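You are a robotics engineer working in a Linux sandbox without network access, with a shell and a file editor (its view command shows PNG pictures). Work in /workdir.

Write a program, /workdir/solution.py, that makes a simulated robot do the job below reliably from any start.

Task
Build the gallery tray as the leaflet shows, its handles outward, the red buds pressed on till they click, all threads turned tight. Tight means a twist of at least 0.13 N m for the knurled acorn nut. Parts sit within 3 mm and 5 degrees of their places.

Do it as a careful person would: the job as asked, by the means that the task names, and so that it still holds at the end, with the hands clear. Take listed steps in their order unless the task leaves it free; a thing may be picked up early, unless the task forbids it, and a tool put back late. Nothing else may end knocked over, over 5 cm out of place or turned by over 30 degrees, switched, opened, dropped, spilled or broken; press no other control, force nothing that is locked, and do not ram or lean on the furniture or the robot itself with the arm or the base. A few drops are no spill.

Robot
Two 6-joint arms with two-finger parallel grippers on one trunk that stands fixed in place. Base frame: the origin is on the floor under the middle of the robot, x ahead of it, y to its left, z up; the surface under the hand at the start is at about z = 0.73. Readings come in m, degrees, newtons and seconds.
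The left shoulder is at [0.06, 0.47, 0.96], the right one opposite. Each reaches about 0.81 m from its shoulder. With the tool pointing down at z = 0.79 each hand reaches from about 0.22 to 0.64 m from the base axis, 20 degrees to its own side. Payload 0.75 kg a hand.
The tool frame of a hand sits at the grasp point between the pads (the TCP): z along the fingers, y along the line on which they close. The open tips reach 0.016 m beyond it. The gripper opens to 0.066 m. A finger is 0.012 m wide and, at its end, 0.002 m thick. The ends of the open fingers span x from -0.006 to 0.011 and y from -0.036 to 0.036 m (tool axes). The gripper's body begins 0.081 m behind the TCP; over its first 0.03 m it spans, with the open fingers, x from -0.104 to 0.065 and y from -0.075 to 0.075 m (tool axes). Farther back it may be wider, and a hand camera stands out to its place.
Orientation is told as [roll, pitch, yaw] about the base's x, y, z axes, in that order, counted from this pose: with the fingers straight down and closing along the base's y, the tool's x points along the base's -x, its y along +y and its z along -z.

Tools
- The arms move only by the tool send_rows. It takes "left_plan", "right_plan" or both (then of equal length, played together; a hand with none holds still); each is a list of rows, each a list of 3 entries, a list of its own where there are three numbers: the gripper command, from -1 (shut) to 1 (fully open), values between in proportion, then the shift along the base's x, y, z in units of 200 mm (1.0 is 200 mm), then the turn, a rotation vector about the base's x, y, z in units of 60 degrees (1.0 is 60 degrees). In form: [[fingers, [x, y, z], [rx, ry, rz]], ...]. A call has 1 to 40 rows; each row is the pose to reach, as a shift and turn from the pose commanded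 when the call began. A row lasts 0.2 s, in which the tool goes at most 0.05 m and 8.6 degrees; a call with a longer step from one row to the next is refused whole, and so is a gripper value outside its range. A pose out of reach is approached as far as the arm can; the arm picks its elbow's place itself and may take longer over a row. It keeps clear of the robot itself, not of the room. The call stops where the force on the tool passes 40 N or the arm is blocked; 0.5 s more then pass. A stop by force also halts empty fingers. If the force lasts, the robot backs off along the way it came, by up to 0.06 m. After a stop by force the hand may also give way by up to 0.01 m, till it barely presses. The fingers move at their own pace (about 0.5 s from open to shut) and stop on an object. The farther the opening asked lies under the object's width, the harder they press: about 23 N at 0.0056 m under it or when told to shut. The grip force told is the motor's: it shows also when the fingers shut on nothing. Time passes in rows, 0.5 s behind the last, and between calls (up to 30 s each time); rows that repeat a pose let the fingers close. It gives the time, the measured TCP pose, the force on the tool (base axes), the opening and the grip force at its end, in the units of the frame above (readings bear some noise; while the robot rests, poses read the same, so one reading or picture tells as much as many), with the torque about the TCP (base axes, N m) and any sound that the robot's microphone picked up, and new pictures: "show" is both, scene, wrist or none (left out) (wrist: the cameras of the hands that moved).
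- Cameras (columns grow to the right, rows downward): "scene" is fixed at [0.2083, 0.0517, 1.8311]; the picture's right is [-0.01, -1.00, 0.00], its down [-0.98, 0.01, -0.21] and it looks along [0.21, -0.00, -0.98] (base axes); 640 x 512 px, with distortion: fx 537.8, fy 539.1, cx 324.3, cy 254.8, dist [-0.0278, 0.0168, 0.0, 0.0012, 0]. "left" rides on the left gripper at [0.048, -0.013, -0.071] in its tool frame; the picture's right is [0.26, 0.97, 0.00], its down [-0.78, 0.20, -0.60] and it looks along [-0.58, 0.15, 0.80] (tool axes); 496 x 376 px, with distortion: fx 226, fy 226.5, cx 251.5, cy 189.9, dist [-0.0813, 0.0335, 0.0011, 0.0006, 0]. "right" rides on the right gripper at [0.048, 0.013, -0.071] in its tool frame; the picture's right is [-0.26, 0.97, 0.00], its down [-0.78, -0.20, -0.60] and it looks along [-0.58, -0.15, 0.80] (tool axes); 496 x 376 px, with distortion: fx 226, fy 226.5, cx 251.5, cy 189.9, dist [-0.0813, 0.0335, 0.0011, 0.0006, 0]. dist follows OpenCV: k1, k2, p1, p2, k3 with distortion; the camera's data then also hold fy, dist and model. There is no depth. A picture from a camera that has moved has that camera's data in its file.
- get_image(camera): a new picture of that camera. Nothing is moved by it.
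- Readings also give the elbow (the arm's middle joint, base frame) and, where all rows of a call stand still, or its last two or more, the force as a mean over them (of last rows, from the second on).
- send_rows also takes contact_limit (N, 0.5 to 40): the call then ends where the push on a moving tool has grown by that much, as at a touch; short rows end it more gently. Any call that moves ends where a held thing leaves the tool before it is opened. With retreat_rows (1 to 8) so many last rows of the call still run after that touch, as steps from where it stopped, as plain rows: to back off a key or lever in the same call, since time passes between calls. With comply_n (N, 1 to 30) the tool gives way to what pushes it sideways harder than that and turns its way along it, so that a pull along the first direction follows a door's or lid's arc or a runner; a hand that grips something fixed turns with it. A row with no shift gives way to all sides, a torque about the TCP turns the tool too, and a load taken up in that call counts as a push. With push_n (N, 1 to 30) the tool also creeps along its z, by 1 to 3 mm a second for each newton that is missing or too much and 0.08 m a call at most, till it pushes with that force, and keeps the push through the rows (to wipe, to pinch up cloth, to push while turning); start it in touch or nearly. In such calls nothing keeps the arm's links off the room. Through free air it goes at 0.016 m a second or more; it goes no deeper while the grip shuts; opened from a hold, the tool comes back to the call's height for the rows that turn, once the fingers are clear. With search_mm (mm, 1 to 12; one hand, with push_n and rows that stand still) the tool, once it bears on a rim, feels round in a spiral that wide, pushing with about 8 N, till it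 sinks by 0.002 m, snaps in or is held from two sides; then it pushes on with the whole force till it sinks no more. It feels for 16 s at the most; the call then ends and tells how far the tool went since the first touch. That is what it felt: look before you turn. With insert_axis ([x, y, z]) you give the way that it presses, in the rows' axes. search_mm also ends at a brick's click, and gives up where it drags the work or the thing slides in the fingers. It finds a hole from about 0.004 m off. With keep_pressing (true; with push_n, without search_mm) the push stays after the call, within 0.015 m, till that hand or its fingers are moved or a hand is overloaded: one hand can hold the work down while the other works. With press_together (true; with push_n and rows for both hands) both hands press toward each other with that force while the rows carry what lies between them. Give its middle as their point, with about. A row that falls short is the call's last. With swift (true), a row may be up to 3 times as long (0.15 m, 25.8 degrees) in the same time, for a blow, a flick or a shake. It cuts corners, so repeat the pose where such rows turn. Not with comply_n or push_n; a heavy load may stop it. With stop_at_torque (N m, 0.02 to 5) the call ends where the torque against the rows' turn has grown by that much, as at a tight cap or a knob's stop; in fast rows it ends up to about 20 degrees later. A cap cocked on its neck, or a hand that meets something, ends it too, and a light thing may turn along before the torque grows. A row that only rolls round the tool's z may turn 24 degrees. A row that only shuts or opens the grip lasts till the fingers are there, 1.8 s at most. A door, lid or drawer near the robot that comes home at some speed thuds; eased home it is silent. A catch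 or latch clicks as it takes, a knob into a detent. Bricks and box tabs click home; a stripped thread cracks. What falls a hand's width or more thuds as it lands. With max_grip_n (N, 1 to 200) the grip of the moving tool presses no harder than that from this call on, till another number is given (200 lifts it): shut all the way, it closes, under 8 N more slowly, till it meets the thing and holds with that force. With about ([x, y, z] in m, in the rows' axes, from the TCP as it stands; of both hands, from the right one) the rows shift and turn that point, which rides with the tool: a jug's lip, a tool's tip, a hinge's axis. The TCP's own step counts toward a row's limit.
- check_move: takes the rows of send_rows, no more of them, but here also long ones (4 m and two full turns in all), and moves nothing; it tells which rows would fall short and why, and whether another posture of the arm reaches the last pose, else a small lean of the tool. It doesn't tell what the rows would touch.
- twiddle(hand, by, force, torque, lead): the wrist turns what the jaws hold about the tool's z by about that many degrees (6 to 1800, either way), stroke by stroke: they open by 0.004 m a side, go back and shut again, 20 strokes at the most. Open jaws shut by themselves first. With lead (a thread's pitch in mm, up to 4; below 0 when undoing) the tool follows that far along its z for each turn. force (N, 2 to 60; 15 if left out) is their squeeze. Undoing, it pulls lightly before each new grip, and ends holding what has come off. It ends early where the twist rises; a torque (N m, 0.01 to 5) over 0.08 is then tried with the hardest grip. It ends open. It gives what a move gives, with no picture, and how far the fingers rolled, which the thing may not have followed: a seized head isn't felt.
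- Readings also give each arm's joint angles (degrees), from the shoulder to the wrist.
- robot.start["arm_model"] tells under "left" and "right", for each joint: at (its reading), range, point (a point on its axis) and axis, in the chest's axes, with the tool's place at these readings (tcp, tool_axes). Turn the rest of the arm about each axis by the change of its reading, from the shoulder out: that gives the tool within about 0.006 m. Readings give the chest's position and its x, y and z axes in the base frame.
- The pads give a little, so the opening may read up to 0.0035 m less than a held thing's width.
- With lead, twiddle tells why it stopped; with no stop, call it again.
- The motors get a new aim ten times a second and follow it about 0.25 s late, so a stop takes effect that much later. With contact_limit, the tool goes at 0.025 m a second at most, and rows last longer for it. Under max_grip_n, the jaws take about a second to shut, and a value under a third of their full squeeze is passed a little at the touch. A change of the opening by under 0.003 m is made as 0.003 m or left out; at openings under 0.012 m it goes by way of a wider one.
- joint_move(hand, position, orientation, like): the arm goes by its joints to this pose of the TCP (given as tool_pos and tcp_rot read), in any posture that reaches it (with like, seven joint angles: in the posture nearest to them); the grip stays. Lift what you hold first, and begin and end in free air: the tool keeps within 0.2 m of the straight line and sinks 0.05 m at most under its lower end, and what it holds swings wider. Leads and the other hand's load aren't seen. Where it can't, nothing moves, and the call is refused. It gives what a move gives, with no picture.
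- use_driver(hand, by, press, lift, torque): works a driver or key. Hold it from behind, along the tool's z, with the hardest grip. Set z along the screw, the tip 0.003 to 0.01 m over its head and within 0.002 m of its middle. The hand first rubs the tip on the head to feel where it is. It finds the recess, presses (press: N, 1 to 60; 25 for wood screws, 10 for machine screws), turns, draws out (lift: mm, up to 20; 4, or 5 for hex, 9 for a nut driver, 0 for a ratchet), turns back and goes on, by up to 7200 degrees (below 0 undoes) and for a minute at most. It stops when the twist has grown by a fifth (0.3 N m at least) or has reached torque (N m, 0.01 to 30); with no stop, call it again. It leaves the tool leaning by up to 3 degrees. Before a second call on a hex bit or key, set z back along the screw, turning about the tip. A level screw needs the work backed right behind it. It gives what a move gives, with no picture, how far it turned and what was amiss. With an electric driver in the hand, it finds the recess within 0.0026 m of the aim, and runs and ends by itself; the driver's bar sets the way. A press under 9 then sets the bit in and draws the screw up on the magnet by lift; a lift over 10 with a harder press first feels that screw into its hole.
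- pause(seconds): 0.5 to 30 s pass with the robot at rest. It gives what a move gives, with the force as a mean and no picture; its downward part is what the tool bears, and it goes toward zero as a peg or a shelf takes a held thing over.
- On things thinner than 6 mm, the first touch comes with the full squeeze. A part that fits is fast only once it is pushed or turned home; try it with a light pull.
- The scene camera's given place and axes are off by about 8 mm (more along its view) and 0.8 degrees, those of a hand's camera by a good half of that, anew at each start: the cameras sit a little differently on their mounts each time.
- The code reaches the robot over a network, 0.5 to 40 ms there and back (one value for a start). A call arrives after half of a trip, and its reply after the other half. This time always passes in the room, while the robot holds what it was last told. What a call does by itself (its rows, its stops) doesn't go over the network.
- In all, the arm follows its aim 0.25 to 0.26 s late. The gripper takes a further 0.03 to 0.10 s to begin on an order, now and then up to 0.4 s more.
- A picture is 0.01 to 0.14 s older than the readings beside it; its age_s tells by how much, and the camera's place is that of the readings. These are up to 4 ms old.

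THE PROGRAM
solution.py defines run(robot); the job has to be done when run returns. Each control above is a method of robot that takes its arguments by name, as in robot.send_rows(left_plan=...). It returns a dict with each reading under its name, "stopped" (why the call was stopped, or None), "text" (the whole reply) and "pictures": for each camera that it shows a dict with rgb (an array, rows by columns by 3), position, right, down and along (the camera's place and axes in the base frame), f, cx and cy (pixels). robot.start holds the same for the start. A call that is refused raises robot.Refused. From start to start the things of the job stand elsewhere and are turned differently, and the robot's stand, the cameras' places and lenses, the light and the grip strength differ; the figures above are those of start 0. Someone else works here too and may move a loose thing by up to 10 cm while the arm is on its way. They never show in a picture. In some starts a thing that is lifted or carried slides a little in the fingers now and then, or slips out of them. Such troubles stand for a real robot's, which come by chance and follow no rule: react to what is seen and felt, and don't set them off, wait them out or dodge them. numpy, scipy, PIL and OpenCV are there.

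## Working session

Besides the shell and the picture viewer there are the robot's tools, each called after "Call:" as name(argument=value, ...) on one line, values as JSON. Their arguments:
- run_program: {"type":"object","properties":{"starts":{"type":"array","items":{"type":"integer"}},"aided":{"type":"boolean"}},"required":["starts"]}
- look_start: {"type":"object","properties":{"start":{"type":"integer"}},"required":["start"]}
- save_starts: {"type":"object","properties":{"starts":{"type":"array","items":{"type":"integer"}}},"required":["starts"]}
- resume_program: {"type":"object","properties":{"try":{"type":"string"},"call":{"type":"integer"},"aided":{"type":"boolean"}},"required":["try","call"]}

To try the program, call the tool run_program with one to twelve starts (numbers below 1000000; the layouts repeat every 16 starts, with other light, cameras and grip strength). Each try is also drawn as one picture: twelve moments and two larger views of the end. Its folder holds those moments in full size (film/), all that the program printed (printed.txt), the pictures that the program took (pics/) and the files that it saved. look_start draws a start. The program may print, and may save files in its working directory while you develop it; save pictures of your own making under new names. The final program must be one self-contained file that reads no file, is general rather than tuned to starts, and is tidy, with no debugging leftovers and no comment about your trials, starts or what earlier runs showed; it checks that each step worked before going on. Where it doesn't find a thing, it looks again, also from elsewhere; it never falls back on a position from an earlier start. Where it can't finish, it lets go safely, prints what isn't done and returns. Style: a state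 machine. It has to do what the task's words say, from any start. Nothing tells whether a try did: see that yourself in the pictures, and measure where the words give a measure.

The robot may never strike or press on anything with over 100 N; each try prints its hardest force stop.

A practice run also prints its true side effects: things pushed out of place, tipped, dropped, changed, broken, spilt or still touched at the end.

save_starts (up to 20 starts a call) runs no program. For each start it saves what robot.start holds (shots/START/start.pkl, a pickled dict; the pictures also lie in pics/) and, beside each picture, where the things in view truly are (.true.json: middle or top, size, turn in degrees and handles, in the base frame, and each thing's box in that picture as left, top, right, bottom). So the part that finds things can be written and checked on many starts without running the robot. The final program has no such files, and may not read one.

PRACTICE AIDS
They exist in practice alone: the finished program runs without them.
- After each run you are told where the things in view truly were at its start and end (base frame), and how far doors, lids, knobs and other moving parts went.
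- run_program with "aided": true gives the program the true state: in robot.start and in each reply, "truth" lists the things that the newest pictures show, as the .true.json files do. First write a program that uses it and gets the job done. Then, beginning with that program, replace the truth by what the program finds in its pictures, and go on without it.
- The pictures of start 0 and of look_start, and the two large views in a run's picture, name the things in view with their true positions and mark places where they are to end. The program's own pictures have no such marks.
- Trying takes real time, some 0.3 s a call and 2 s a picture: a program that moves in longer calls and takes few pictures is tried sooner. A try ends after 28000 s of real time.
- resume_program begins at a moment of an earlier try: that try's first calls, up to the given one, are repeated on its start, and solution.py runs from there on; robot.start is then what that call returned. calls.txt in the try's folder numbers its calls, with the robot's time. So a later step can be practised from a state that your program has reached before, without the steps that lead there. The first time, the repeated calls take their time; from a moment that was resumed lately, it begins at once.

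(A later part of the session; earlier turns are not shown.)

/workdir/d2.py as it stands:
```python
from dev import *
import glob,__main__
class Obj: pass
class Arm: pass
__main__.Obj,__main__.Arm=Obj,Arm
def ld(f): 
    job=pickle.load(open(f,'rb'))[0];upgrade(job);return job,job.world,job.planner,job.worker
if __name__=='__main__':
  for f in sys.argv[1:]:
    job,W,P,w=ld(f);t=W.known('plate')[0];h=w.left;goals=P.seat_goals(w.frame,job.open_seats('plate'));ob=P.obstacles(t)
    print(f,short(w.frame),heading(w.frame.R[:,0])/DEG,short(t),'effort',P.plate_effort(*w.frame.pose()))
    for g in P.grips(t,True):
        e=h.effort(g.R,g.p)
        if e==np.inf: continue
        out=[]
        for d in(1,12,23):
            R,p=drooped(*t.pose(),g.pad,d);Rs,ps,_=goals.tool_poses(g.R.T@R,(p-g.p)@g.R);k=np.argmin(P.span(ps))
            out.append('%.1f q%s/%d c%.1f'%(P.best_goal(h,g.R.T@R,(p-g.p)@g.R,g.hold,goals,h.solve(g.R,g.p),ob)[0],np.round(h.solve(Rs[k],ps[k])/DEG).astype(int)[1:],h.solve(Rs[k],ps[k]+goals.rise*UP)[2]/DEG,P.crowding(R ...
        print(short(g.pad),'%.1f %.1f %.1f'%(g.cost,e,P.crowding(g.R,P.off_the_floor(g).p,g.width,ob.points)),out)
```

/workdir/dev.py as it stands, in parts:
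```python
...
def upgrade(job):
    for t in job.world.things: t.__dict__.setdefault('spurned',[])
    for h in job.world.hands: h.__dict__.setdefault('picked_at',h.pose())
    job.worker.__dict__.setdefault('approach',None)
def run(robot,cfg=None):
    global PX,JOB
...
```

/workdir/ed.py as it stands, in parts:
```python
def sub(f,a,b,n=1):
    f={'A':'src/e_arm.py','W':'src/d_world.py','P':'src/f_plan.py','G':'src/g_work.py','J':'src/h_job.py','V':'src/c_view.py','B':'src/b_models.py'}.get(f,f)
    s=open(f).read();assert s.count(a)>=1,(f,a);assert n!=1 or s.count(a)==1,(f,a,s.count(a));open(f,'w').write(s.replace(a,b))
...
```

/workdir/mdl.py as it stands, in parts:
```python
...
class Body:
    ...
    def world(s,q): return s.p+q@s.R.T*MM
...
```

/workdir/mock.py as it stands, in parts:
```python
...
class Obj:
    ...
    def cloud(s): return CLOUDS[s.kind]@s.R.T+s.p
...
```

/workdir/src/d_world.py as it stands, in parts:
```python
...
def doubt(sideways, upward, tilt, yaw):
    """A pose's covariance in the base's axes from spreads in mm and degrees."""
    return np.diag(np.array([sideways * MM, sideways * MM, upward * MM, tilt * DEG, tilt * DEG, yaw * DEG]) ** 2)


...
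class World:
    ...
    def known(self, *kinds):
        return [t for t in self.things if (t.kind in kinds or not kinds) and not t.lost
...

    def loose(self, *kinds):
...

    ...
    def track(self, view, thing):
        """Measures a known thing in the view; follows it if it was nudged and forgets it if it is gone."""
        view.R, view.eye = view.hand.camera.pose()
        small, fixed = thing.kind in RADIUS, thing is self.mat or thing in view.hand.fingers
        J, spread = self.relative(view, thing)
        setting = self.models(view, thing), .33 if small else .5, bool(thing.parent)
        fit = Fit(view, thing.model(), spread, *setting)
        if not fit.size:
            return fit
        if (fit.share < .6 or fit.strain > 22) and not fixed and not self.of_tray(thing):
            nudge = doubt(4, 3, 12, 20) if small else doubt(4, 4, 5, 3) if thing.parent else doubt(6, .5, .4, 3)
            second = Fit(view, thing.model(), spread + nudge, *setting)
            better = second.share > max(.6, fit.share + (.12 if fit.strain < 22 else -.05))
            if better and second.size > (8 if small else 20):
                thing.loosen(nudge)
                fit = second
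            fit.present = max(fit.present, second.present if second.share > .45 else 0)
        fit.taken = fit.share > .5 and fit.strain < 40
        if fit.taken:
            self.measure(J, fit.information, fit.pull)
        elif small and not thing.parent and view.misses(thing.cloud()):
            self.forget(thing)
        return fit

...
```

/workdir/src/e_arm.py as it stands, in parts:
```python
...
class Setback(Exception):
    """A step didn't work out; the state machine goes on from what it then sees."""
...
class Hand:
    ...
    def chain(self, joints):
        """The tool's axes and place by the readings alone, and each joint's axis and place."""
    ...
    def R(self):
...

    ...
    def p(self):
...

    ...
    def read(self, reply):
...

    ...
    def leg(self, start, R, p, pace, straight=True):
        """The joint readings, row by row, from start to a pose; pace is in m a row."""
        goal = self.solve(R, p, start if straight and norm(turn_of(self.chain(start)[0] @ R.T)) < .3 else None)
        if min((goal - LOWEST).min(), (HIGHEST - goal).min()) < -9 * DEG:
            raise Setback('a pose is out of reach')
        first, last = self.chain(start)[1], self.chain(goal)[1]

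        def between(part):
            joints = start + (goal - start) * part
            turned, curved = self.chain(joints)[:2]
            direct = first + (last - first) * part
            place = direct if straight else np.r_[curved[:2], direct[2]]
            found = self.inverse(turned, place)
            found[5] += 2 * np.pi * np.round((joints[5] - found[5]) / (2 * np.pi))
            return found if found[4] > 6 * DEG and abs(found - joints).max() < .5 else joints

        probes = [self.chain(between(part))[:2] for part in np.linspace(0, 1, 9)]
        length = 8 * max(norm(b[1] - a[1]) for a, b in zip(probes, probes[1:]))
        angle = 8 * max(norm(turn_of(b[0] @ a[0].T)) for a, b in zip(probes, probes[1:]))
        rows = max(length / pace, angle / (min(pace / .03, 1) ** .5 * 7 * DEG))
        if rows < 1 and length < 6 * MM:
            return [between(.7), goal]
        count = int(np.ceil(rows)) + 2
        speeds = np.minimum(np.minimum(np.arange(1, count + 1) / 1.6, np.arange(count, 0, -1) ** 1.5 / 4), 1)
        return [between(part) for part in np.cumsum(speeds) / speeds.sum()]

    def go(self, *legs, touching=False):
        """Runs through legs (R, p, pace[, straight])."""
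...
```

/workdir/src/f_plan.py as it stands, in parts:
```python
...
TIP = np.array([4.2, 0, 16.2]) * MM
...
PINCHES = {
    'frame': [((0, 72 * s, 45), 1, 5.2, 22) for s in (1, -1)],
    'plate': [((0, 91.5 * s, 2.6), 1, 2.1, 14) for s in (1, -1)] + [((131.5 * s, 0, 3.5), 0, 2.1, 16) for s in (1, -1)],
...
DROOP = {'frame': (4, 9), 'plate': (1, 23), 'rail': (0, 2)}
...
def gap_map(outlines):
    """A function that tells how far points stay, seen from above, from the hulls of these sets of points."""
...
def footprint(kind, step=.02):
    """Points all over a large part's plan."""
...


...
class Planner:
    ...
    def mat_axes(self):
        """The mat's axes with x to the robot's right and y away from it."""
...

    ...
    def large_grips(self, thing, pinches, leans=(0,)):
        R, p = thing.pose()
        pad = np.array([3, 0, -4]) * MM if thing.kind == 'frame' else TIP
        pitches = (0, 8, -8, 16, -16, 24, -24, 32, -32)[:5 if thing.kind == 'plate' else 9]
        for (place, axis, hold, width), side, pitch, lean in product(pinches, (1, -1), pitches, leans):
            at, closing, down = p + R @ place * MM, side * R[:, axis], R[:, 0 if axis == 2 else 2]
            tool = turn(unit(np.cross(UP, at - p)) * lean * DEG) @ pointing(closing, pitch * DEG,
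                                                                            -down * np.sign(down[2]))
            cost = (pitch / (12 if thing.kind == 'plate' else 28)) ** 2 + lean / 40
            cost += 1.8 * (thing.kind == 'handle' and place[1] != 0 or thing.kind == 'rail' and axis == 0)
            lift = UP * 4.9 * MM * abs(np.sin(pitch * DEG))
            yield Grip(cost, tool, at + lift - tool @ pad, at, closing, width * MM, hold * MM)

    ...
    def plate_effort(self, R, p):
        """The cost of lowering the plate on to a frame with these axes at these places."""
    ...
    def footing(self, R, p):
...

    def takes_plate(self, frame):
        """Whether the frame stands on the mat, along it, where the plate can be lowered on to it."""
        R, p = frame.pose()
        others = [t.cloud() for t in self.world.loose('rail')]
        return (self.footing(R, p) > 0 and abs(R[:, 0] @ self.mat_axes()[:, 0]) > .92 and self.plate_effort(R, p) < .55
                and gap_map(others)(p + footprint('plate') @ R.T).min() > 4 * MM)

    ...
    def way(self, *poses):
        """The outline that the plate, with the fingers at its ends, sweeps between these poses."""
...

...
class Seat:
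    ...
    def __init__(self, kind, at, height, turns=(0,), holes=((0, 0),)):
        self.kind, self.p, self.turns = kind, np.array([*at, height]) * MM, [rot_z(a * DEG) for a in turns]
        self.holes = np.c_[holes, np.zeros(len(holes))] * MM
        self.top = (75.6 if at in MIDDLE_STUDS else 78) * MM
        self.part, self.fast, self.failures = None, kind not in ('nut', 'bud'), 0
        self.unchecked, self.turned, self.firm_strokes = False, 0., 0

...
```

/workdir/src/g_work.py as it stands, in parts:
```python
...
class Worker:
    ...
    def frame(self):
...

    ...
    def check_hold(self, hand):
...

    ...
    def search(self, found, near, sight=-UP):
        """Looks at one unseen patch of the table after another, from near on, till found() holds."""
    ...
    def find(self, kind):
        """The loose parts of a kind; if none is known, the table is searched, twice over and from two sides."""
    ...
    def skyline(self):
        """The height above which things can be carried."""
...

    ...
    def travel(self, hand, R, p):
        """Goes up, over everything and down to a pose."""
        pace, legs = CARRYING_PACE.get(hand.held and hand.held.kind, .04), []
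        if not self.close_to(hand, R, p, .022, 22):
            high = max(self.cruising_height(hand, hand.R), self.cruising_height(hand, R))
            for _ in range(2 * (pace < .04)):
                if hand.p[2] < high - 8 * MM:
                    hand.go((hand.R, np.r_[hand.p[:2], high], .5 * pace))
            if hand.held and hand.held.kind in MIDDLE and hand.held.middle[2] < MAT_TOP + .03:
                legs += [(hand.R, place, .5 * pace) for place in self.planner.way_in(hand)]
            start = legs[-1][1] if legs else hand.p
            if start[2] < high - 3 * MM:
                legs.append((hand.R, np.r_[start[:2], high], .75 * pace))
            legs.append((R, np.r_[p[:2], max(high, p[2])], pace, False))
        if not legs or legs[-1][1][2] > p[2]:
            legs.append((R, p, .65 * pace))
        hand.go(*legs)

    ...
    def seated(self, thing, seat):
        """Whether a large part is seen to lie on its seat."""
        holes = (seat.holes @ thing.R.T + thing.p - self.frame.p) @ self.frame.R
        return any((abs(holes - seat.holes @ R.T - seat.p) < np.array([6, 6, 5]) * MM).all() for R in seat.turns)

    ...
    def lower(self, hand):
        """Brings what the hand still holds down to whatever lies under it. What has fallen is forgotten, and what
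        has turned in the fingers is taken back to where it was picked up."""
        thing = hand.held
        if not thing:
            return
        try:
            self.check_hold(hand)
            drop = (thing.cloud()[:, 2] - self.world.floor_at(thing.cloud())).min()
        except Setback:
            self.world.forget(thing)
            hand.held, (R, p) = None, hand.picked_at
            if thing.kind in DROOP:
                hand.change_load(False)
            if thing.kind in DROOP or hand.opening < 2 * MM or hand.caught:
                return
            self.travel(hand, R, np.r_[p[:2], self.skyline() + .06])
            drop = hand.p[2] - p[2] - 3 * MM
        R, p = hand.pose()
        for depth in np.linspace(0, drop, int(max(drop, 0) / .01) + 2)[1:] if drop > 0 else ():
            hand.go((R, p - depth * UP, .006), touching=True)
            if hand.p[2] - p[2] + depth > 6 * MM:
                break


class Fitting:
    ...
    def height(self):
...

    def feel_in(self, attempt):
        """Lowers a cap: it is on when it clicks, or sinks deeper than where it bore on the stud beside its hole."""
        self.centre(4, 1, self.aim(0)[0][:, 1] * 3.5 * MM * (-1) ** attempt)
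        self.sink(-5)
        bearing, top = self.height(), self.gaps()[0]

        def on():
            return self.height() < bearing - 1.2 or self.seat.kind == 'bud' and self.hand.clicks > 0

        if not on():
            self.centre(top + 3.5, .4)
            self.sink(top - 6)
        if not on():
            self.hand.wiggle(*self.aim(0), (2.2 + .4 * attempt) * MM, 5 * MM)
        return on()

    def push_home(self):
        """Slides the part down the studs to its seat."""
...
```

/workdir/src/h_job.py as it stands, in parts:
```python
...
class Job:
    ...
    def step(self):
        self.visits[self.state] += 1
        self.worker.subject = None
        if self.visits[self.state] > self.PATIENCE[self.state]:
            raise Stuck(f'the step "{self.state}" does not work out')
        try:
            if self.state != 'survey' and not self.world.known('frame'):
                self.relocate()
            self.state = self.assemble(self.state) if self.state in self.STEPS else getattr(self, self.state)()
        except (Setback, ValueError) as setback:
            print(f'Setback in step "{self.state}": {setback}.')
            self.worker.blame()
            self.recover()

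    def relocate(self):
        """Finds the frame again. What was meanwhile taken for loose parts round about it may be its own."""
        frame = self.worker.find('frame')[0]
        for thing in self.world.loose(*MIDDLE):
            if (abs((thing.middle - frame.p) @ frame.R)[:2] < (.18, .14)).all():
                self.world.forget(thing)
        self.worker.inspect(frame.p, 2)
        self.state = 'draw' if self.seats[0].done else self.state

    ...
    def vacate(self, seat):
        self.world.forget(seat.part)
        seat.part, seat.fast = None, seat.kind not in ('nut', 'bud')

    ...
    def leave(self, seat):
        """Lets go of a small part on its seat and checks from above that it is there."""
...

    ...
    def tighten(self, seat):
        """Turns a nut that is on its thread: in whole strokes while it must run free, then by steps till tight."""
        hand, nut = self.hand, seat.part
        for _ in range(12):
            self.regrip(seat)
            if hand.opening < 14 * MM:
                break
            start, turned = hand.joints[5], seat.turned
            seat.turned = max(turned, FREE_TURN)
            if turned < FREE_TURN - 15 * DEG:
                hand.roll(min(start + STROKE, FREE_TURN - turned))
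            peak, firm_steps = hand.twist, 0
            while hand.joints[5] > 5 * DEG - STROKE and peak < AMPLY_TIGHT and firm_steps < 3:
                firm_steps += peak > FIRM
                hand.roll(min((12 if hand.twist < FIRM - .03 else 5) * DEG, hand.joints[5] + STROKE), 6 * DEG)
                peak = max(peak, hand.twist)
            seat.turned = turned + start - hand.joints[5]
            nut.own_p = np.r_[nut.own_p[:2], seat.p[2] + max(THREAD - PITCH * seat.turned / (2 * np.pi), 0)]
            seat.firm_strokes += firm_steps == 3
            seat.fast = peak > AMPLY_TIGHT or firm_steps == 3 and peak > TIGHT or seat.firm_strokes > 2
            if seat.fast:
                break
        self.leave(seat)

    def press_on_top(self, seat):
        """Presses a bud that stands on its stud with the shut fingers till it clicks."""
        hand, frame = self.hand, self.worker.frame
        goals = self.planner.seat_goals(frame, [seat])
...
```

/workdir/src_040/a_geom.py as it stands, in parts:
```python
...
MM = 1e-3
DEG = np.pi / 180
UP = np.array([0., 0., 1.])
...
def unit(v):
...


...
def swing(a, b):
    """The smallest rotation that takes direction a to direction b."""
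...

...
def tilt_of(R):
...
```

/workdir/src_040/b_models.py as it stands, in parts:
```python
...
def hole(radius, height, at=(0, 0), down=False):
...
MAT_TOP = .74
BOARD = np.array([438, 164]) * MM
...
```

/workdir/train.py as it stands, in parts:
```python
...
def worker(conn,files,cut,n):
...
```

```bash
cd /workdir; for s in 040_start58:72 040_start61:55 040_start62:41 040_start66:55 040_start67:140 042_start74:65 042_start77:54 042_start78:40; do r=${s%:*}; n=${s#*:}; echo "== $r"; ./trc runs/$r $n $((n+17)) 200 | awk '/grasp \[frame/{g=1} g{print} /let_go/&&g{exit}' | grep -v "line_up\|put_down\|free_h\|lower\|forget\|add " | sed 's/  */ /g; s/\[ /[/g; s/ plat:[^ ]*//; s/ rail:[^ ]*//' | cut -c1-150; done
```

```text
== 040_start58
 72 122.9 grasp [frame@[575 19 735],[left,right]]
 73 128.2 go l 3 [598.8 87.9 838.7] miss [-0.1 -0.8 1.5] [-0.2 0.1 0. ] op21.6 Fz2 q [38 53 52 -13 47 37]
 74 128.2 look l 74 fram:0.87/351/s21 | frame[-1.3 0.2 0.1]t2/3
 75 129.4 go l 1 [598.7 87.9 838.6] miss [-0.4 -0.2 1. ] [-0. -0.2 -0. ] op21.6 Fz1 q [38 53 52 -13 47 37]
 76 131.5 go l 1 [598.7 87.9 785.4] miss [0.1 0.8 -0.9] [0. 0. -0.2] op21.6 Fz2 q [38 58 53 -15 41 39]
 78 133.6 sink 780.4 miss 0.0 off [-0.1 0.2 0.1] op21.6 Fz2
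 79 134.5 fingers [] -> 4.8
 80 139.6 go l 2 [546.6 133.8 812.5] miss [-2. 5.5 -13.5] [1.4 0.9 -0.3] T op2.2 Fz-10 q [36 41 83 -9 27 37]
 81 141.7 go l 1 [546.6 133.8 830.5] miss [-6. 1.5 -14.2] [1.5 1.4 -0.7] op1.6 Fz-10 q [36 39 83 -8 29 35]
 81 141.7 SETBACK the frame slipped out of the fingers
 81 141.7 let_go [left,0.007,0.07]
== 040_start61
 55 97.2 grasp [frame@[590 86 735],[left,right]]
 56 102.2 go l 3 [598.7 158.3 838.4] miss [-0.6 1.8 1.1] [0.1 0. 0.4] op21.7 Fz3 q [36 48 63 -25 48 45]
 57 102.2 look l 57 fram:0.82/406 | frame[-0.9 -0.6 -0.3]t3/3
 58 104.4 go l 1 [598.7 158.3 785.2] miss [1.1 1. 0.2] [0.2 -0. 0. ] op21.7 Fz2 q [36 53 64 -27 42 48]
 60 106.5 sink 780.2 miss -2.8 off [-0.8 1.3 -2.8] op21.7 Fz2
 61 107.5 fingers [] -> 5.0
 62 111.4 go l 2 [566.2 181.5 809.4] miss [-5.6 4.7 -17.4] [1.7 1.8 -0.4] T op5.5 Fz-11 q [34 43 82 -22 33 46]
 63 113.6 go l 1 [566.2 181.5 827.4] miss [-6.4 4.9 -19.6] [1.8 2.1 -0.6] op5.5 Fz-13 q [34 41 81 -20 35 44]
 64 113.6 look l 64 fram*:0.65/207 | frame[-0.5 -0.7 -0.7]t3/3
 65 116.4 go l 1 [559.8 186. 855.5] miss [-0.7 0.4 -0.4] [-0. -0.1 -0.1] op5.5 Fz-11 q [34 36 80 -18 41 41]
 66 122.8 go l 2 [464.3 150. 823. ] miss [0.9 -7.4 9.1] [-1.8 -1.3 -0.1] op2.5 Fz-1 q [49 51 58 -29 85 133]
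 67 122.8 look l 67 fram*:0.09/179X/s18 | frame[11.6 -30.6 13.5]t2/16
 68 124.4 go l 1 [464.5 150.2 832.2] miss [-1. -5.1 0. ] [-0.8 -0.3 -0.1] op2.5 Fz-6 q [49 51 58 -29 85 133]
 69 126.3 go l 1 [464.5 150.2 787. ] miss [-0.5 -4.9 5.1] [-1. -0.7 -0. ] op2.5 Fz-1 q [49 54 59 -30 81 135]
 70 128.8 go l 1 [464.5 150.2 771. ] miss [2.7 -4.9 15. ] [-1.1 -0.9 0.3] T op2.2 Fz6 q [49 55 59 -30 81 136]
 70 128.8 let_go [left,0.01,0.06]
== 040_start62
 41 72.2 grasp [frame@[614 125 735],[left,right]]
 42 77.5 go l 3 [545.3 127.9 840.9] miss [-0.9 -0.2 -0.7] [0.1 0.1 -0.2] op22.2 Fz2 q [28 53 51 25 72 103]
 43 77.5 look l 43 fram:0.96/271 | frame[-1. -0.3 -1. ]t4/4
 44 78.9 go l 1 [545.3 127.9 839.5] miss [0.6 0.7 -0.5] [-0.1 0.1 0. ] op22.2 Fz1 q [27 53 51 25 71 103]
 45 80.8 go l 1 [545.3 127.9 787.2] miss [0.2 -0.5 0.6] [-0.2 -0.2 -0. ] op22.2 Fz3 q [28 57 53 26 65 100]
 48 83.8 sink 782.2 miss -1.9 off [-0.4 0.4 -1.9] op22.2 Fz3
 49 84.8 fingers [] -> 4.7
 50 88.5 go l 2 [513.6 148.2 812.2] miss [-6. 4.7 -16.8] [1.1 1.9 0.2] T op5.5 Fz-11 q [28 44 76 27 52 94]
 51 90.7 go l 1 [513.6 148.2 830.2] miss [-6.5 3.4 -16.9] [1.2 2. 0.4] op5.5 Fz-12 q [28 43 76 26 54 96]
 52 90.7 look l 52 fram*:0.84/69 | frame[-1.1 -1.2 2.4]t3/6
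 53 93.3 go l 1 [507.5 152. 853.3] miss [-0.3 0.3 -1.2] [-0. -0.2 -0.4] op5.5 Fz-12 q [28 39 75 24 58 98]
 54 96.7 go l 2 [453. 146.7 820.7] miss [2. -1.2 7.1] [-0.4 -0.6 -0.2] op5.5 Fz-4 q [32 32 93 28 42 95]
 55 96.7 look l 55 fram*:0.45/87X | frame[-2.5 -0.5 3.2]t1/3
 56 99.0 go l 1 [453. 146.7 784.7] miss [1.7 -1.2 5.8] [-0.3 -0.5 0. ] op5.5 Fz-4 q [32 37 94 31 38 91]
 57 101.5 go l 1 [453. 146.7 768.7] miss [3.4 -3.2 11.3] [-0.7 -1.2 -0.3] T op5.1 Fz6 q [32 38 94 33 37 89]
 57 101.5 let_go [left,0.01,0.06]
== 040_start66
 55 90.8 grasp [frame@[563 81 735],[left,right]]
 56 95.2 go l 3 [581.8 150.4 838.9] miss [1.3 1.2 0.4] [0.1 0.1 0. ] op21.5 Fz3 q [34 43 71 -15 41 35]
 57 95.2 look l 57 fram:0.92/400 | frame[-0.4 0.2 0.2]t3/3
 58 97.4 go l 1 [581.8 150.3 785.7] miss [-0.1 1.3 0.7] [-0.1 0.1 0.1] op21.5 Fz2 q [34 48 72 -18 35 39]
 60 99.5 sink 780.7 miss -0.1 off [-0.6 0.5 -0.1] op21.5 Fz3
 61 100.4 fingers [] -> 4.7
 62 103.5 go l 2 [564.2 163.7 812.1] miss [-6.5 4.1 -18.7] [1.6 1.6 -0.7] T op5.3 Fz-11 q [32 42 82 -8 30 31]
 63 105.9 go l 1 [564.2 163.7 830.1] miss [-5.6 3.7 -17.3] [1.5 1.8 -0.7] op5.3 Fz-11 q [32 40 81 -7 32 30]
 64 105.9 look l 64 fram*:0.74/187 | frame[-0.9 -0.3 0.5]t2/2
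 65 108.4 go l 1 [558.6 166.5 853.7] miss [-0.4 2.8 -2.3] [0.5 -0.2 0.1] op5.3 Fz-12 q [32 36 81 -6 37 29]
 66 115.4 go l 2 [422.6 141.2 825. ] miss [1.4 -7.8 10.2] [-1.9 -0.8 -0.5] op2.2 Fz0 q [51 47 64 -20 86 142]
 67 115.4 look l 67 balu:0.00/27X fram*:0.08/181X/s20 | frame[14. -34.1 13.9]t2/17
 68 117.3 go l 1 [422.6 141.2 835.1] miss [-0.4 -3.3 -0.9] [-0.9 -0. -0.3] op2.2 Fz-4 q [51 47 64 -20 86 141]
 69 119.2 go l 1 [422.6 141.2 789. ] miss [4. -1.6 8.8] [-0.9 -0.7 0.2] op3.5 Fz1 q [50 51 65 -21 82 144]
 70 122.0 go l 1 [422.6 141.2 773. ] miss [-0. -6.8 20.2] [-0.9 -1.1 -0.4] T op1.8 Fz17 q [51 51 65 -21 82 144]
 70 122.0 SETBACK the frame slipped out of the fingers
 70 122.0 let_go [left,0.007,0.07]
== 040_start67
 140 219.8 grasp [frame@[560 95 735],[left,right]]
 141 225.2 go l 3 [548.6 166.4 836.2] miss [-0.9 -1.1 -1.4] [-0.1 0.4 -0.3] op22.3 Fz2 q [36 43 70 -16 55 -125]
 142 225.2 look l 142 fram:0.89/743 | frame[-0.8 2.6 0. ]t3/3
 143 226.4 go l 1 [548.5 166.5 833.1] miss [-0.8 -0.4 0.2] [-0.2 0.1 -0.2] op22.3 Fz1 q [36 43 70 -17 54 -124]
 144 228.3 go l 1 [548.5 166.5 782.3] miss [-1.1 0.5 -0.3] [0.1 -0. 0.1] op22.3 Fz3 q [36 48 71 -19 49 -121]
 146 230.4 sink 777.3 miss -2.9 off [-0.5 0.3 -2.9] op22.3 Fz2
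 147 231.4 fingers [] -> 4.6
 148 234.3 go l 2 [540.7 171.5 806.5] miss [-5. 5.5 -16.5] [1.4 1.7 -0.1] T op3.5 Fz-11 q [34 43 79 -14 42 -124]
 149 236.4 go l 1 [540.7 171.5 824.5] miss [-5.3 3. -17. ] [1.5 1.7 -0.7] op3.5 Fz-12 q [34 41 79 -13 45 -125]
 150 236.4 look l 150 rose:0.00/15X fram*:0.63/422 | frame[-0.6 3.1 -0.9]t4/4
 151 239.3 go l 1 [536.3 176.2 851.8] miss [-0. -0.1 -0.3] [0.1 -0.1 0.1] op3.5 Fz-11 q [34 37 77 -12 50 -127]
 152 245.6 go l 2 [380.6 89. 819.9] miss [-1.2 -4.2 3.9] [-1.4 -0.3 0.4] op3.5 Fz-5 q [56 50 58 -14 89 -28]
 153 245.6 look l 153 fram*:0.65/330X/s52 | frame[4.1 -20.7 0.5]t1/2
 154 247.0 go l 1 [380.6 89. 824.7] miss [1.6 -2.7 2.6] [-0.8 -0.2 0.1] op3.5 Fz-6 q [55 50 58 -14 90 -29]
 155 248.9 go l 1 [380.6 89. 783.9] miss [-0.7 -2.1 4.3] [-0.6 -0.4 0.1] op3.5 Fz-5 q [56 54 60 -14 85 -27]
 156 251.2 go l 1 [380.6 89. 767.9] miss [2.6 -3.6 12.1] [-0.9 -0.6 0.1] T op3.5 Fz5 q [55 55 59 -15 84 -27]
 156 251.2 let_go [left,0.01,0.06]
== 042_start74
 65 111.4 grasp [frame@[574 20 733],[left,right]]
 66 116.7 go l 3 [598.7 87.2 837.8] miss [-0.5 -0.8 2.5] [-0.2 -0.1 -0.1] op21.4 Fz2 q [39 53 52 -13 47 36]
 67 116.7 look l 67 fram:0.87/469 | frame[0.3 -0. -1.2]t3/3
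 68 117.9 go l 1 [600.2 87.7 837.9] miss [0.4 1.5 0.4] [-0. 0.1 0.1] op21.4 Fz1 q [38 53 52 -13 48 37]
 69 119.8 go l 1 [600.2 87.7 784.7] miss [-0.4 -0.4 1.6] [0. -0.2 0.1] op21.4 Fz2 q [38 58 53 -16 42 40]
 72 123.0 sink 779.7 miss 0.2 off [0.7 0.9 0.1] op21.4 Fz2
 73 123.9 fingers [] -> 4.5
 74 129.0 go l 2 [547.7 134.4 811.7] miss [-4.9 5.3 -17.5] [1.8 1.6 -0.4] T op1.9 Fz-12 q [36 42 84 -10 27 37]
 75 131.3 go l 1 [547.7 134.4 829.7] miss [-4.7 4.4 -16.9] [1.7 1.4 -0.8] op1.9 Fz-11 q [36 40 83 -9 29 36]
 75 131.3 SETBACK the frame slipped out of the fingers
 75 131.3 let_go [left,0.007,0.07]
== 042_start77
 54 93.7 grasp [frame@[590 87 735],[left,right]]
 55 98.5 go l 3 [598.5 159.1 838.4] miss [-1.2 1.1 -1.2] [0.1 0.2 0.2] op21.7 Fz2 q [36 48 63 -24 48 45]
 56 98.5 look l 56 fram:0.88/432 | frame[-0.9 0.2 -0.3]t3/3
 57 100.8 go l 1 [598.5 159.1 785.2] miss [-0.5 0.7 -0.5] [0.1 0.4 0.2] op21.7 Fz2 q [36 53 63 -27 43 48]
 59 102.9 sink 780.2 miss 0.5 off [0.5 0.3 0.5] op21.7 Fz2
 60 103.8 fingers [] -> 5.0
 61 107.5 go l 2 [567.5 182. 812.5] miss [-5.7 4.2 -16.3] [1.6 1.4 -0.3] T op5.0 Fz-11 q [34 42 82 -23 33 47]
 62 109.7 go l 1 [567.5 182. 830.5] miss [-5.8 4.3 -17.5] [1.9 1.7 -0.6] op5.0 Fz-11 q [34 41 81 -21 35 44]
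 63 109.7 look l 63 fram*:0.74/267/s16 | frame[-2.1 0.2 -0.5]t4/4
 64 112.5 go l 1 [562.4 186.2 859.7] miss [0. 0.3 0.1] [-0.1 -0.1 0.3] op5.0 Fz-12 q [34 36 79 -19 41 42]
 65 119.1 go l 2 [464.4 153. 824.5] miss [0.2 -9.5 8.7] [-2.2 -0.8 -0.4] op1.5 Fz-1 q [50 51 57 -30 86 134]
 65 119.1 SETBACK the frame slipped out of the fingers
 65 119.1 let_go [left,0.007,0.06681]
== 042_start78
 40 70.5 grasp [frame@[615 125 735],[left,right]]
 41 76.1 go l 3 [547.4 129.4 843.3] miss [-2.1 -0.7 -2.5] [-0.1 0.3 -0.2] op22.6 Fz2 q [35 47 60 0 60 115]
 42 76.1 look l 42 fram:0.77/387/s18 | frame[-0.2 -0.2 -0.9]t4/4
 43 77.4 go l 1 [547.4 129.3 839.8] miss [-0.6 0.5 -0. ] [-0.3 0.2 -0. ] op22.6 Fz0 q [34 47 60 1 59 115]
 44 79.4 go l 1 [547.4 129.3 786.9] miss [-1.6 0.2 -1.5] [0.2 0.1 -0.2] op22.6 Fz2 q [35 51 62 1 53 115]
 46 81.4 sink 781.9 miss -0.1 off [-0.4 -0.1 -0.1] op22.6 Fz2
 47 82.4 fingers [] -> 6.2
 48 86.5 go l 2 [506. 151.2 812.2] miss [-5.6 3.4 -16.4] [1. 1.7 0.4] T op6.2 Fz-10 q [37 39 84 -5 40 120]
 49 88.7 go l 1 [506. 151.2 830.2] miss [-5.1 3. -14. ] [0.9 1.7 0.2] op6.2 Fz-11 q [37 37 84 -4 42 119]
 50 88.7 look l 50 fram*:0.53/128 | frame[-1.5 1.2 3.3]t11/8
 51 91.1 go l 1 [502.3 154.7 849.1] miss [-1. 0.5 -3. ] [0.1 0.2 0.1] op6.2 Fz-12 q [37 34 83 -4 46 119]
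 52 94.2 go l 2 [453.2 146.7 820.5] miss [0.7 -1.3 4.4] [-0.4 -0.3 0. ] op7.0 Fz-4 q [39 36 82 0 55 122]
 53 94.2 look l 53 fram*:0.81/91/s33 | frame[0.8 -1.2 1.1]t5/5
 54 96.3 go l 1 [451.1 147.7 824.5] miss [0.3 -0.1 -0.8] [-0.2 0.3 -0.1] op6.7 Fz-10 q [41 33 88 -4 48 137]
 55 98.2 go l 1 [451.1 147.7 783.6] miss [0.8 -0.6 4.5] [-0.5 -0.3 0. ] op6.7 Fz-3 q [41 37 90 -4 42 138]
 56 100.5 go l 1 [451.1 147.7 767.6] miss [2.3 -3.7 13.4] [-0.7 -1.1 0. ] T op6.2 Fz9 q [41 38 90 -5 40 139]
 56 100.5 let_go [left,0.01,0.06]
```

```bash
cd /workdir; python - <<'E'
from dev import *
import cv2
ims=[cv2.imread(f'runs/{r}/snap/{n:04d}.png') for r,n in (('042_start69',93),('042_start69',112),('040_start61',64),('040_start61',67))]
cv2.imwrite('v/m.png',np.vstack([np.hstack(ims[:2]),np.hstack(ims[2:])]))
from d2 import ld
job,W,P,w=ld('runs/040_start61/ck/'+sorted(os.listdir('runs/040_start61/ck'))[2]);h=w.left
for a,b in (([34,36,80,-18,41,41],[49,51,58,-29,85,133]),([32,36,81,-6,37,29],[51,47,64,-20,86,142]),([34,37,77,-12,50,-127],[56,50,58,-14,89,-28]),([28,39,75,24,58,98],[32,32,93,28,42,95])):
    a,b=np.array(a)*DEG,np.array(b)*DEG;u0,u1=h.chain(a)[0][2],h.chain(b)[0][2]
    print(np.round(u0,2),np.round(u1,2),[np.round((h.chain(a+(b-a)*t)[0][2]-unit(u0+(u1-u0)*t))/DEG,0)[:2].tolist() for t in (.25,.5,.75)])
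print(BOARD,W.mat.p)
E
grep -n "def finger\|'frame'" src/b_models.py | head; sed -n '/^def frame/,/^def /p' src/b_models.py | head -30; sed -n '/^def finger/,/^def /p' src/b_models.py | head -20
```

```text
[-0.5 -0.  -0.9] [-0.5 -0.1 -0.8] [[5.0, 1.0], [6.0, 3.0], [4.0, 4.0]]
[-0.4 -0.1 -0.9] [-0.4 -0.1 -0.9] [[9.0, -1.0], [12.0, 3.0], [8.0, 5.0]]
[ 0.3  0.1 -0.9] [ 0.4  0.1 -0.9] [[-6.0, -1.0], [-7.0, -3.0], [-5.0, -4.0]]
[ 0.4 -0.  -0.9] [ 0.4 -0.1 -0.9] [[0.0, 0.0], [0.0, 0.0], [0.0, 0.0]]
[0.4 0.2] [0.5 0.1 0.7]
97:def finger(side):
111:    'frame': [band((120.2, 80.2, 12.3), (103.8, 63.8, 5.8), 14.5, 22, FRAME_SIDE, FRAME_TOP)]
140:COUNT = {'frame': 1, 'plate': 1, 'rail': 1, 'handle': 2, 'baluster': 6, 'nut': 4, 'rosette': 2, 'bud': 2}
141:LARGE = ('plate', 'rail', 'frame', 'handle')
149:    ('frame', 111, 71), ('plate', 25, 25), ('handle', 9, 12), ('baluster', 4, 4), ('nut', 4, 4), ('rosette', 4, 4),
def finger(side):
    rows = [[(x, side * y, z) for x, y in ((far, pad), (near, pad), (near, back), (far, back))][::-side]
            for z, far, near, pad, back in ((-25, -15.7, 17, 4.1, 19.9), (16.2, -.72, 9.1, 0, 2.05), (16.2, 4, 4, 1, 1))]
    return Surface([r[::-1] for r in rows], FINGER, 2.)


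CORNER_STUDS = [(112, 45), (-112, 45), (-112, -45), (112, -45)]
MIDDLE_STUDS = [(0, 72), (0, -72)]
STUDS = CORNER_STUDS + MIDDLE_STUDS
HALF_LOOP = [(2.2, 26.9, 6.6), (16.3, 25.7, 15.4), (26.9, 19.2, 23.1), (32.1, 11.3, 26.1)]
LOOP_APEX = (34.6, 0, 27.5)
HALF_BALUSTER = [(0, 0), (8.58, 0), (8.58, 2.5), (5.67, 5.2), (7.64, 10)]
SHAPES = {
    'mat': [slab([(435.4, 160.3, .1, 0), (0, 0, 0, 0)], MAT, 6.)],
    'frame': [band((120.2, 80.2, 12.3), (103.8, 63.8, 5.8), 14.5, 22, FRAME_SIDE, FRAME_TOP)]
    + [lathe([(2.7, 22), (2.7, 66.2), (2.93, 66.5), (2.93, 76.8), (2, 78), (0, 78)], STUD, at, 12)
       for at in CORNER_STUDS]
    + [lathe([(2.6, 22), (2.6, 74.4), (1.5, 75.6), (0, 75.6)], STUD, at, 12) for at in MIDDLE_STUDS]
    + [lathe([(4.7, 0), (8.2, 3), (9.4, 6), (8.2, 9), (5.7, 14.5)], FRAME_SIDE, (x, y), 12)
       for x in (109, -109) for y in (69, -69)],
```

View /workdir/v/m.png

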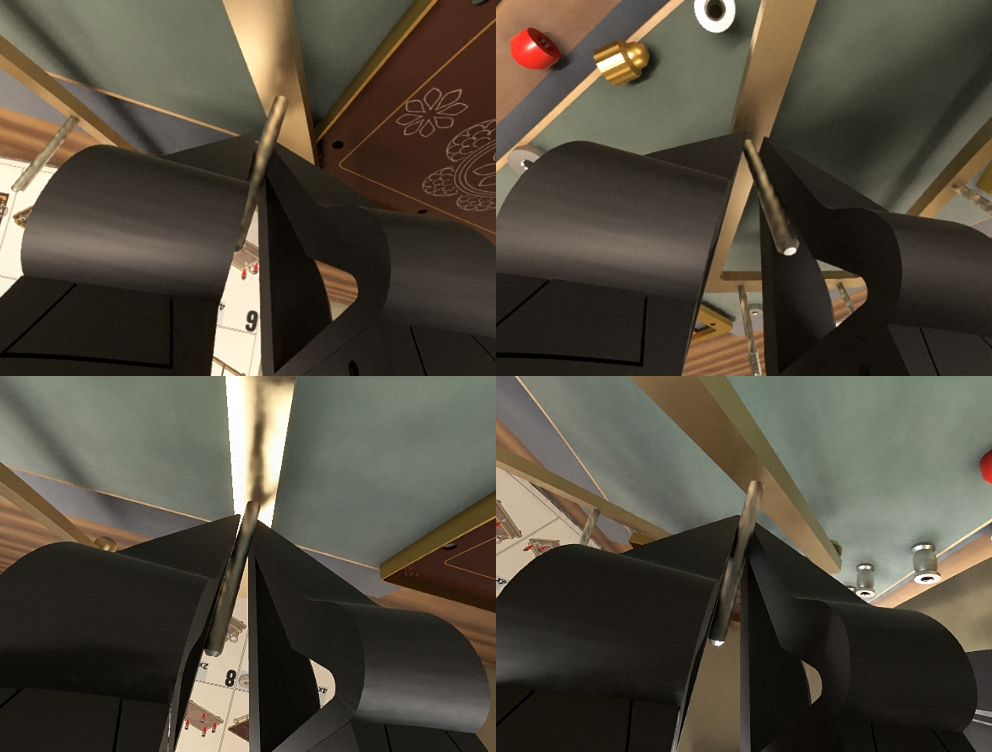

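```bash
cd /workdir; cp -r src src_042; cat ed.py | head -20; cat > e5.py <<'E'
from ed import *
# frame pinch near the tip
sub(P,"'frame': [((0, 72 * s, 45), 1, 5.2, 22)","'frame': [((0, 72 * s, 30), 1, 5.2, 22)")
sub(P,"pad = np.array([3, 0, -4]) * MM if thing.kind == 'frame' else TIP","pad = TIP - UP * 5 * MM * (thing.kind == 'frame')")
# level carry
sub(A,"""        first, last = self.chain(start)[1], self.chain(goal)[1]
""","""        (first_R, first), (last_R, last) = self.chain(start)[:2], self.chain(goal)[:2]
""")
sub(A,"""            direct = first + (last - first) * part
""","""            if self.laden:
                turned = swing(turned @ unit(first_R[2] + (last_R[2] - first_R[2]) * part), UP) @ turned
            direct = first + (last - first) * part
""")
sub(A,'''"""The joint readings, row by row, from start to a pose; pace is in m a row."""''','''"""The joint readings, row by row, from start to a pose; pace is in m a row. A heavy part doesn't tip on the way."""''')
sub(G,"""                    hand.go((hand.R, np.r_[hand.p[:2], high], .5 * pace))
""","""                    hand.go((hand.R, np.r_[hand.p[:2], high], .5 * pace))
                    self.check_hold(hand)
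""")
sub(G,"""            if thing.kind in DROOP or hand.opening < 2 * MM or hand.caught:
                return
            self.travel(hand, R, np.r_[p[:2], self.skyline() + .06])
            drop""","""            if thing.kind != 'frame':
                if thing.kind in DROOP or hand.opening < 2 * MM or hand.caught:
                    return
                self.travel(hand, R, np.r_[p[:2], self.skyline() + .06])
            drop""")
sub(G,"""        return any((abs(holes - seat.holes @ R.T - seat.p) < np.array([6, 6, 5]) * MM).all() for R in seat.turns)""",
"""        misses = [holes - seat.holes @ R.T - seat.p for R in seat.turns]
        return any((abs(miss + 2 * MM * UP) < np.array([6, 6, 7]) * MM).all() for miss in misses)""")
sub(W,"""            nudge = doubt(4, 3, 12, 20) if small else doubt(4, 4, 5, 3) if thing.parent else doubt(6, .5, .4, 3)
""","""            aloft = thing.parent or thing.p[2] > MAT_TOP + .012
            nudge = doubt(4, 3, 12, 20) if small else doubt(4, 4, 5, 3) if aloft else doubt(6, .5, .4, 3)
""")
sub(P,"""        others = [t.cloud() for t in self.world.loose('rail')]
        return (self.footing(R, p) > 0 and abs(R[:, 0] @ self.mat_axes()[:, 0]) > .92 and self.plate_effort(R, p) < .55
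                and gap_map(others)(p + footprint('plate') @ R.T).min() > 4 * MM)""",
"""        rail_gap = gap_map([t.cloud() for t in self.world.loose('rail')])(p + footprint('plate') @ R.T).min()
        plate_gap = gap_map([t.cloud() for t in self.world.loose('plate') if t.p[2] < MAT_TOP + 5 * MM])(frame.cloud())
        return (self.footing(R, p) > 0 and abs(R[:, 0] @ self.mat_axes()[:, 0]) > .92 and tilt_of(R) < 3.5 * DEG
                and self.plate_effort(R, p) < .55 and rail_gap > 4 * MM and plate_gap.min() > 0)""")
sub(P,"""Whether the frame stands on the mat, along it, where""","""Whether the frame stands on the bare mat, along it, where""")
sub(J,"""            if self.state != 'survey' and not self.world.known('frame'):
                self.relocate()
""","""            if self.state != 'survey':
                self.account_for_large_parts()
""")
sub(J,"""    def relocate(self):
""","""    def account_for_large_parts(self):
        if not self.world.known('frame'):
            self.relocate()
        for kind in ('plate', 'rail'):
            if not self.world.known(kind):
                self.worker.find(kind)

    def relocate(self):
""")
sub(G,"""        \"\"\"Lowers a cap: it is on when it clicks, or sinks deeper than where it bore on the stud beside its hole.\"\"\"""",
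"""        \"\"\"Lowers a cap: it is on when it clicks, or sinks deeper than where it bore on the stud beside its hole.

        A nut that sinks deeper than its thread would let it has slid off the stud.
        \"\"\"""")
sub(G,"""        return on()

    def push_home""","""        return on() and (self.seat.kind == 'bud' or self.height() > bearing - 5.5)

    def push_home""")
sub(J,"""            if hand.opening < 14 * MM:
                break
""","""            seat.empty_grips = (seat.empty_grips + 1) * (hand.opening < 14 * MM)
            if seat.empty_grips:
                break
""")
sub(J,"""            if seat.fast:
                break
        self.leave(seat)
""","""            if seat.fast:
                break
        self.leave(seat)
        if seat.empty_grips > 1:
            self.vacate(seat)
            raise Setback('the fingers find no nut on the stud')
""")
sub(J,"seat.part, seat.fast = None, seat.kind not in ('nut', 'bud')","seat.part, seat.fast, seat.empty_grips = None, seat.kind not in ('nut', 'bud'), 0")
sub(P,"self.unchecked, self.turned, self.firm_strokes = False, 0., 0","self.unchecked, self.turned, self.firm_strokes, self.empty_grips = False, 0., 0, 0")
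sub('dev.py',"    job.worker.__dict__.setdefault('approach',None)","    job.worker.__dict__.setdefault('approach',None)\n    for s in job.seats: s.__dict__.setdefault('empty_grips',0)")
E
python e5.py && python build.py && grep -n "def swing" -A6 src/a_geom.py; cat mall.sh
```

```text
def sub(f,a,b,n=1):
    f={'A':'src/e_arm.py','W':'src/d_world.py','P':'src/f_plan.py','G':'src/g_work.py','J':'src/h_job.py','V':'src/c_view.py','B':'src/b_models.py'}.get(f,f)
    s=open(f).read();assert s.count(a)>=1,(f,a);assert n!=1 or s.count(a)==1,(f,a,s.count(a));open(f,'w').write(s.replace(a,b))
def cut(f,a,z,b):
    f={'A':'src/e_arm.py','W':'src/d_world.py','P':'src/f_plan.py','G':'src/g_work.py','J':'src/h_job.py','V':'src/c_view.py','B':'src/b_models.py'}.get(f,f)
    s=open(f).read();assert s.count(a)==1,(f,a,s.count(a));i=s.index(a);j=s.index(z,i) if z else len(s);open(f,'w').write(s[:i]+b+s[j:])

A,W,P,G,J,V,B='AWPGJVB'
454207 v/w9.pkl
50:def swing(a, b):
51-    """The smallest rotation that takes direction a to direction b."""
52-    axis = np.cross(a, b)
53-    if norm(axis) < 1e-9:
54-        axis = np.cross(a, [.6, .48, .64]) * 1e-9
55-    return turn(unit(axis) * np.arctan2(norm(axis), a @ b))
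56-
#!/bin/bash
# mock on layouts given (default all), two at a time
L=${@:-$(seq 16 31)}; echo $L | tr ' ' '\n' | CFG='{"steps":0}' xargs -P2 -I{} sh -c 'python mock.py {} > mk/o{}.txt 2>&1'
for i in $L; do cat mk/o$i.txt | grep -v "^\[\]\|The tray is built\|(call" | cut -c1-200 | head -${N:-12}; done
```

```bash
cd /workdir; cat > fi.py <<'E'
import re,glob,numpy as np
A=[]
for f in sorted(glob.glob('runs/0[34][0-9]_start*/trace.txt'))[-40:]:
    L=open(f).read().split('\n');i=0
    for i,l in enumerate(L):
        if ' mount [' in l: kind=l
        if ' feel_in [' in l and 'nut' in kind:
            j=i+1;S=[]
            while j<len(L) and 'feel_in ->' not in L[j] and j<i+25:
                m=re.search(r'sink \S+ miss (\S+) off \[(.*?)\] op(\S+)',L[j])
                if m: S.append(float(m[2].split()[2]))
                m=re.search(r'wiggle miss \[(.*?)\]',L[j])
                if m: S.append(float(m[1].split()[2]))
                j+=1
            if j<len(L) and 'True' in L[j] and len(S)>1: A.append(S[0]-S[-1])
print(len(A),np.round(np.sort(A)[::-1][:20],1))
E
python fi.py; time ./mall.sh 18 19 21 26 29 30
```

```text
103 [6.5 4.1 3.6 3.5 3.4 3.1 3.  2.9 2.9 2.8 2.8 2.7 2.7 2.7 2.7 2.7 2.6 2.6
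 2.6 2.6]
# 18
  MOCK 67 left hits frame -1.3
  MOCK 105 left hits frame -10.8
  MOCK 106 left hits frame -8.2
  MOCK 265 hand in floor -0.002045716422974131
  MOCK 293 hand in floor -0.0057906787361459156
  MOCK 835 left hits frame -1.5
  MOCK 835 left hits bud -3.5
  MOCK 836 left hits bud -2.9
  MOCK 881 left hits bud -1.7
state done calls 896 sim 1290s real 89s cpu 86s setbacks 0
# 19
  MOCK 119 left hits frame -7.7
  MOCK 333 hand in floor -0.005198782366399479
  MOCK 881 left hits frame -1.9
  MOCK 881 left hits bud -4.3
  MOCK 882 left hits bud -3.2
state done calls 934 sim 1376s real 93s cpu 90s setbacks 0
# 21
  MOCK 91 left hits frame -1.3
  MOCK 129 left hits frame -10.9
  MOCK 130 left hits frame -7.7
  MOCK 293 hand in floor -0.005236786657875969
  MOCK 800 hand in floor -0.002087647520386926
state done calls 906 sim 1321s real 87s cpu 85s setbacks 0
# 26
  MOCK 70 left hits frame -1.3
  MOCK 80 left hits frame -5.4
  MOCK 81 left hits frame -1.5
  MOCK 331 hand in floor -0.006434367711894096
  MOCK 867 left hits frame -1.5
  MOCK 867 left hits bud -3.5
  MOCK 868 left hits bud -2.9
state done calls 918 sim 1340s real 90s cpu 88s setbacks 0
# 29
  MOCK 68 left hits frame -6.8
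  MOCK 69 left hits frame -1.1
  MOCK 105 left hits plate -1.1
  MOCK 281 hand in floor -0.005608416662851279
  MOCK 830 left hits frame -1.5
  MOCK 830 left hits bud -3.6
  MOCK 831 left hits bud -2.2
state done calls 893 sim 1299s real 103s cpu 99s setbacks 0
# 30
  MOCK 43 left hits frame -2.3
  MOCK 44 left hits frame -2.1
  MOCK 45 left hits frame -2.7
Setback in step "make_room": the fingers did not close on the frame.
  MOCK 70 left hits frame -1.6
  MOCK 71 left hits frame -1.1
  MOCK 107 left hits frame -10.9
  MOCK 108 left hits frame -8.1
  MOCK 295 hand in floor -0.005488844285074568
  MOCK 822 left hits frame -1.8
  MOCK 822 left hits bud -3.8
real	4m41.127s
user	8m57.565s
sys	0m2.280s
```

```bash
cd /workdir; ls mk | head -50 | tr '\n' ' '; d=$(ls -d mk/*30* | grep -v txt | head -1); ./trc $d 36 60 170 | sed 's/  */ /g' | head -40; grep -n "def shut\|def close\|did not\|def grasp\|hold" mock.py | head -20
```

```text
16 17 18 19 20 21 22 23 24 25 26 27 28 29 30 31 a.txt all.txt b.txt o16.txt o17.txt o18.txt o19.txt o20.txt o21.txt o22.txt o23.txt o24.txt o25.txt o26.txt o27.txt o28.txt o29.txt o30.txt o31.txt rp  36 55.7 look l 36 plat:1.00/113 balu*:1.00/63 | baluster[-1.5 0.4 -0.1]t0/0
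 37 57.3 go l 1 [372.4 493.2 767. ] miss [ 0.2 -0.1 0. ] [ 0. -0. -0.] op16.9 Fz0 q [-19 21 134 53 33 46]
 38 58.8 go l 1 [372.4 493.2 761. ] miss [-0.3 -0.1 1.4] [ 0.1 -0.1 -0.4] T op16.9 Fz0 q [-20 22 134 54 32 44]
 38 58.8 let_go [left,0.01,0.035]
 39 59.5 fingers [0.02693] -> 26.9
 40 61.0 go l 1 [371.9 493. 795.8] miss [ 0.3 -0. 0.5] [ 0. -0.1 -0. ] op26.9 Fz0 q [-20 15 134 47 36 54]
 40 61.0 ===== make_room
 40 61.0 transfer [[frame@[614 125 735]]]
 40 61.0 pick [frame@[614 125 735],[left,right],False]
 40 61.0 grasp [frame@[614 125 735],[left,right]]
 41 66.1 go l 3 [542.4 133.2 842.9] miss [-0.3 0.2 -0.8] [0.1 0.1 0. ] op22.0 Fz0 q [ 35 46 62 0 58 116]
 42 66.1 look l 42 fram:0.99/623 plat:0.97/237 | frame[-1.1 0.5 -0.1]t4/4
 43 66.1 MOCK left hits frame -2.3
 43 68.3 go l 1 [542.4 133.2 786.2] miss [-0.1 0.2 -0.5] [0. 0.1 0.1] op22.0 Fz0 q [ 35 50 65 0 51 115]
 44 68.3 MOCK left hits frame -2.1
 44 69.2 line_up 0.1 [-0. 0.1 0. ] h4.9
 45 69.2 MOCK left hits frame -2.7
 45 70.3 sink 781.2 miss -0.3 off [-0.1 0.2 -0.3] op22.0 Fz0
 46 71.0 fingers [] -> 12.0
 47 71.7 fingers [0.022] -> 22.0
 48 72.6 go l 1 [542.4 133.2 786.2] miss [ 0.2 -0.1 1. ] [-0.1 -0. 0.1] T op22.0 Fz0 q [ 35 50 64 0 51 115]
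 48 72.6 SETBACK the fingers did not close on the frame
 48 72.6 free_hands []
 48 72.6 let_go [left,0.007,0.07]
 49 73.3 fingers [0.029] -> 29.0
 50 75.2 go l 1 [542.6 133.1 857.2] miss [ 0.2 -0.3 1.4] [-0.1 -0.1 -0.1] op29.0 Fz0 q [ 35 44 61 0 60 116]
 50 75.2 ===== make_room
 50 75.2 transfer [[frame@[614 125 735]]]
 50 75.2 pick [frame@[614 125 735],[left,right],False]
 50 75.2 grasp [frame@[614 125 735],[left,right]]
 52 82.4 go l 2 [541.9 124.9 844.1] miss [-0.2 0.1 -0.8] [-0. 0.1 0. ] op22.0 Fz0 q [ 36 47 60 0 59 -64]
 53 82.4 look l 53 fram:0.95/534X/s77 rail:0.94/328 | frame[ 4.4 0.3 -4.9]t4/0
 54 87.4 go l 3 [567.9 120.1 849.5] miss [-0.2 0. -0.6] [ 0. 0.1 -0. ] op66.0 Fz0 q [ 40 49 58 -20 56 -138]
 55 87.4 look l 55 fram:0.99/729 rail:1.00/290 | frame[-1.1 0.4 -0.1]t0/0
 56 92.6 go l 3 [539.3 128.2 844. ] miss [ 0.3 0.4 -0.3] [-0. 0. 0.] op22.0 Fz0 q [ 28 48 59 24 64 -79]
 57 92.6 look l 57 fram:1.00/420 rail:0.95/231 | frame[-1.2 0.4 -0.1]t0/0
 58 94.8 go l 1 [539.3 128.2 788.9] miss [-0.1 -0. -0.3] [-0. 0. -0.] op22.0 Fz0 q [ 29 53 61 25 58 -82]
 59 95.7 line_up 0.0 [0. 0. 0.] h4.9
 60 96.8 sink 783.9 miss 0.0 off [0. 0. 0.] op22.0 Fz0
```

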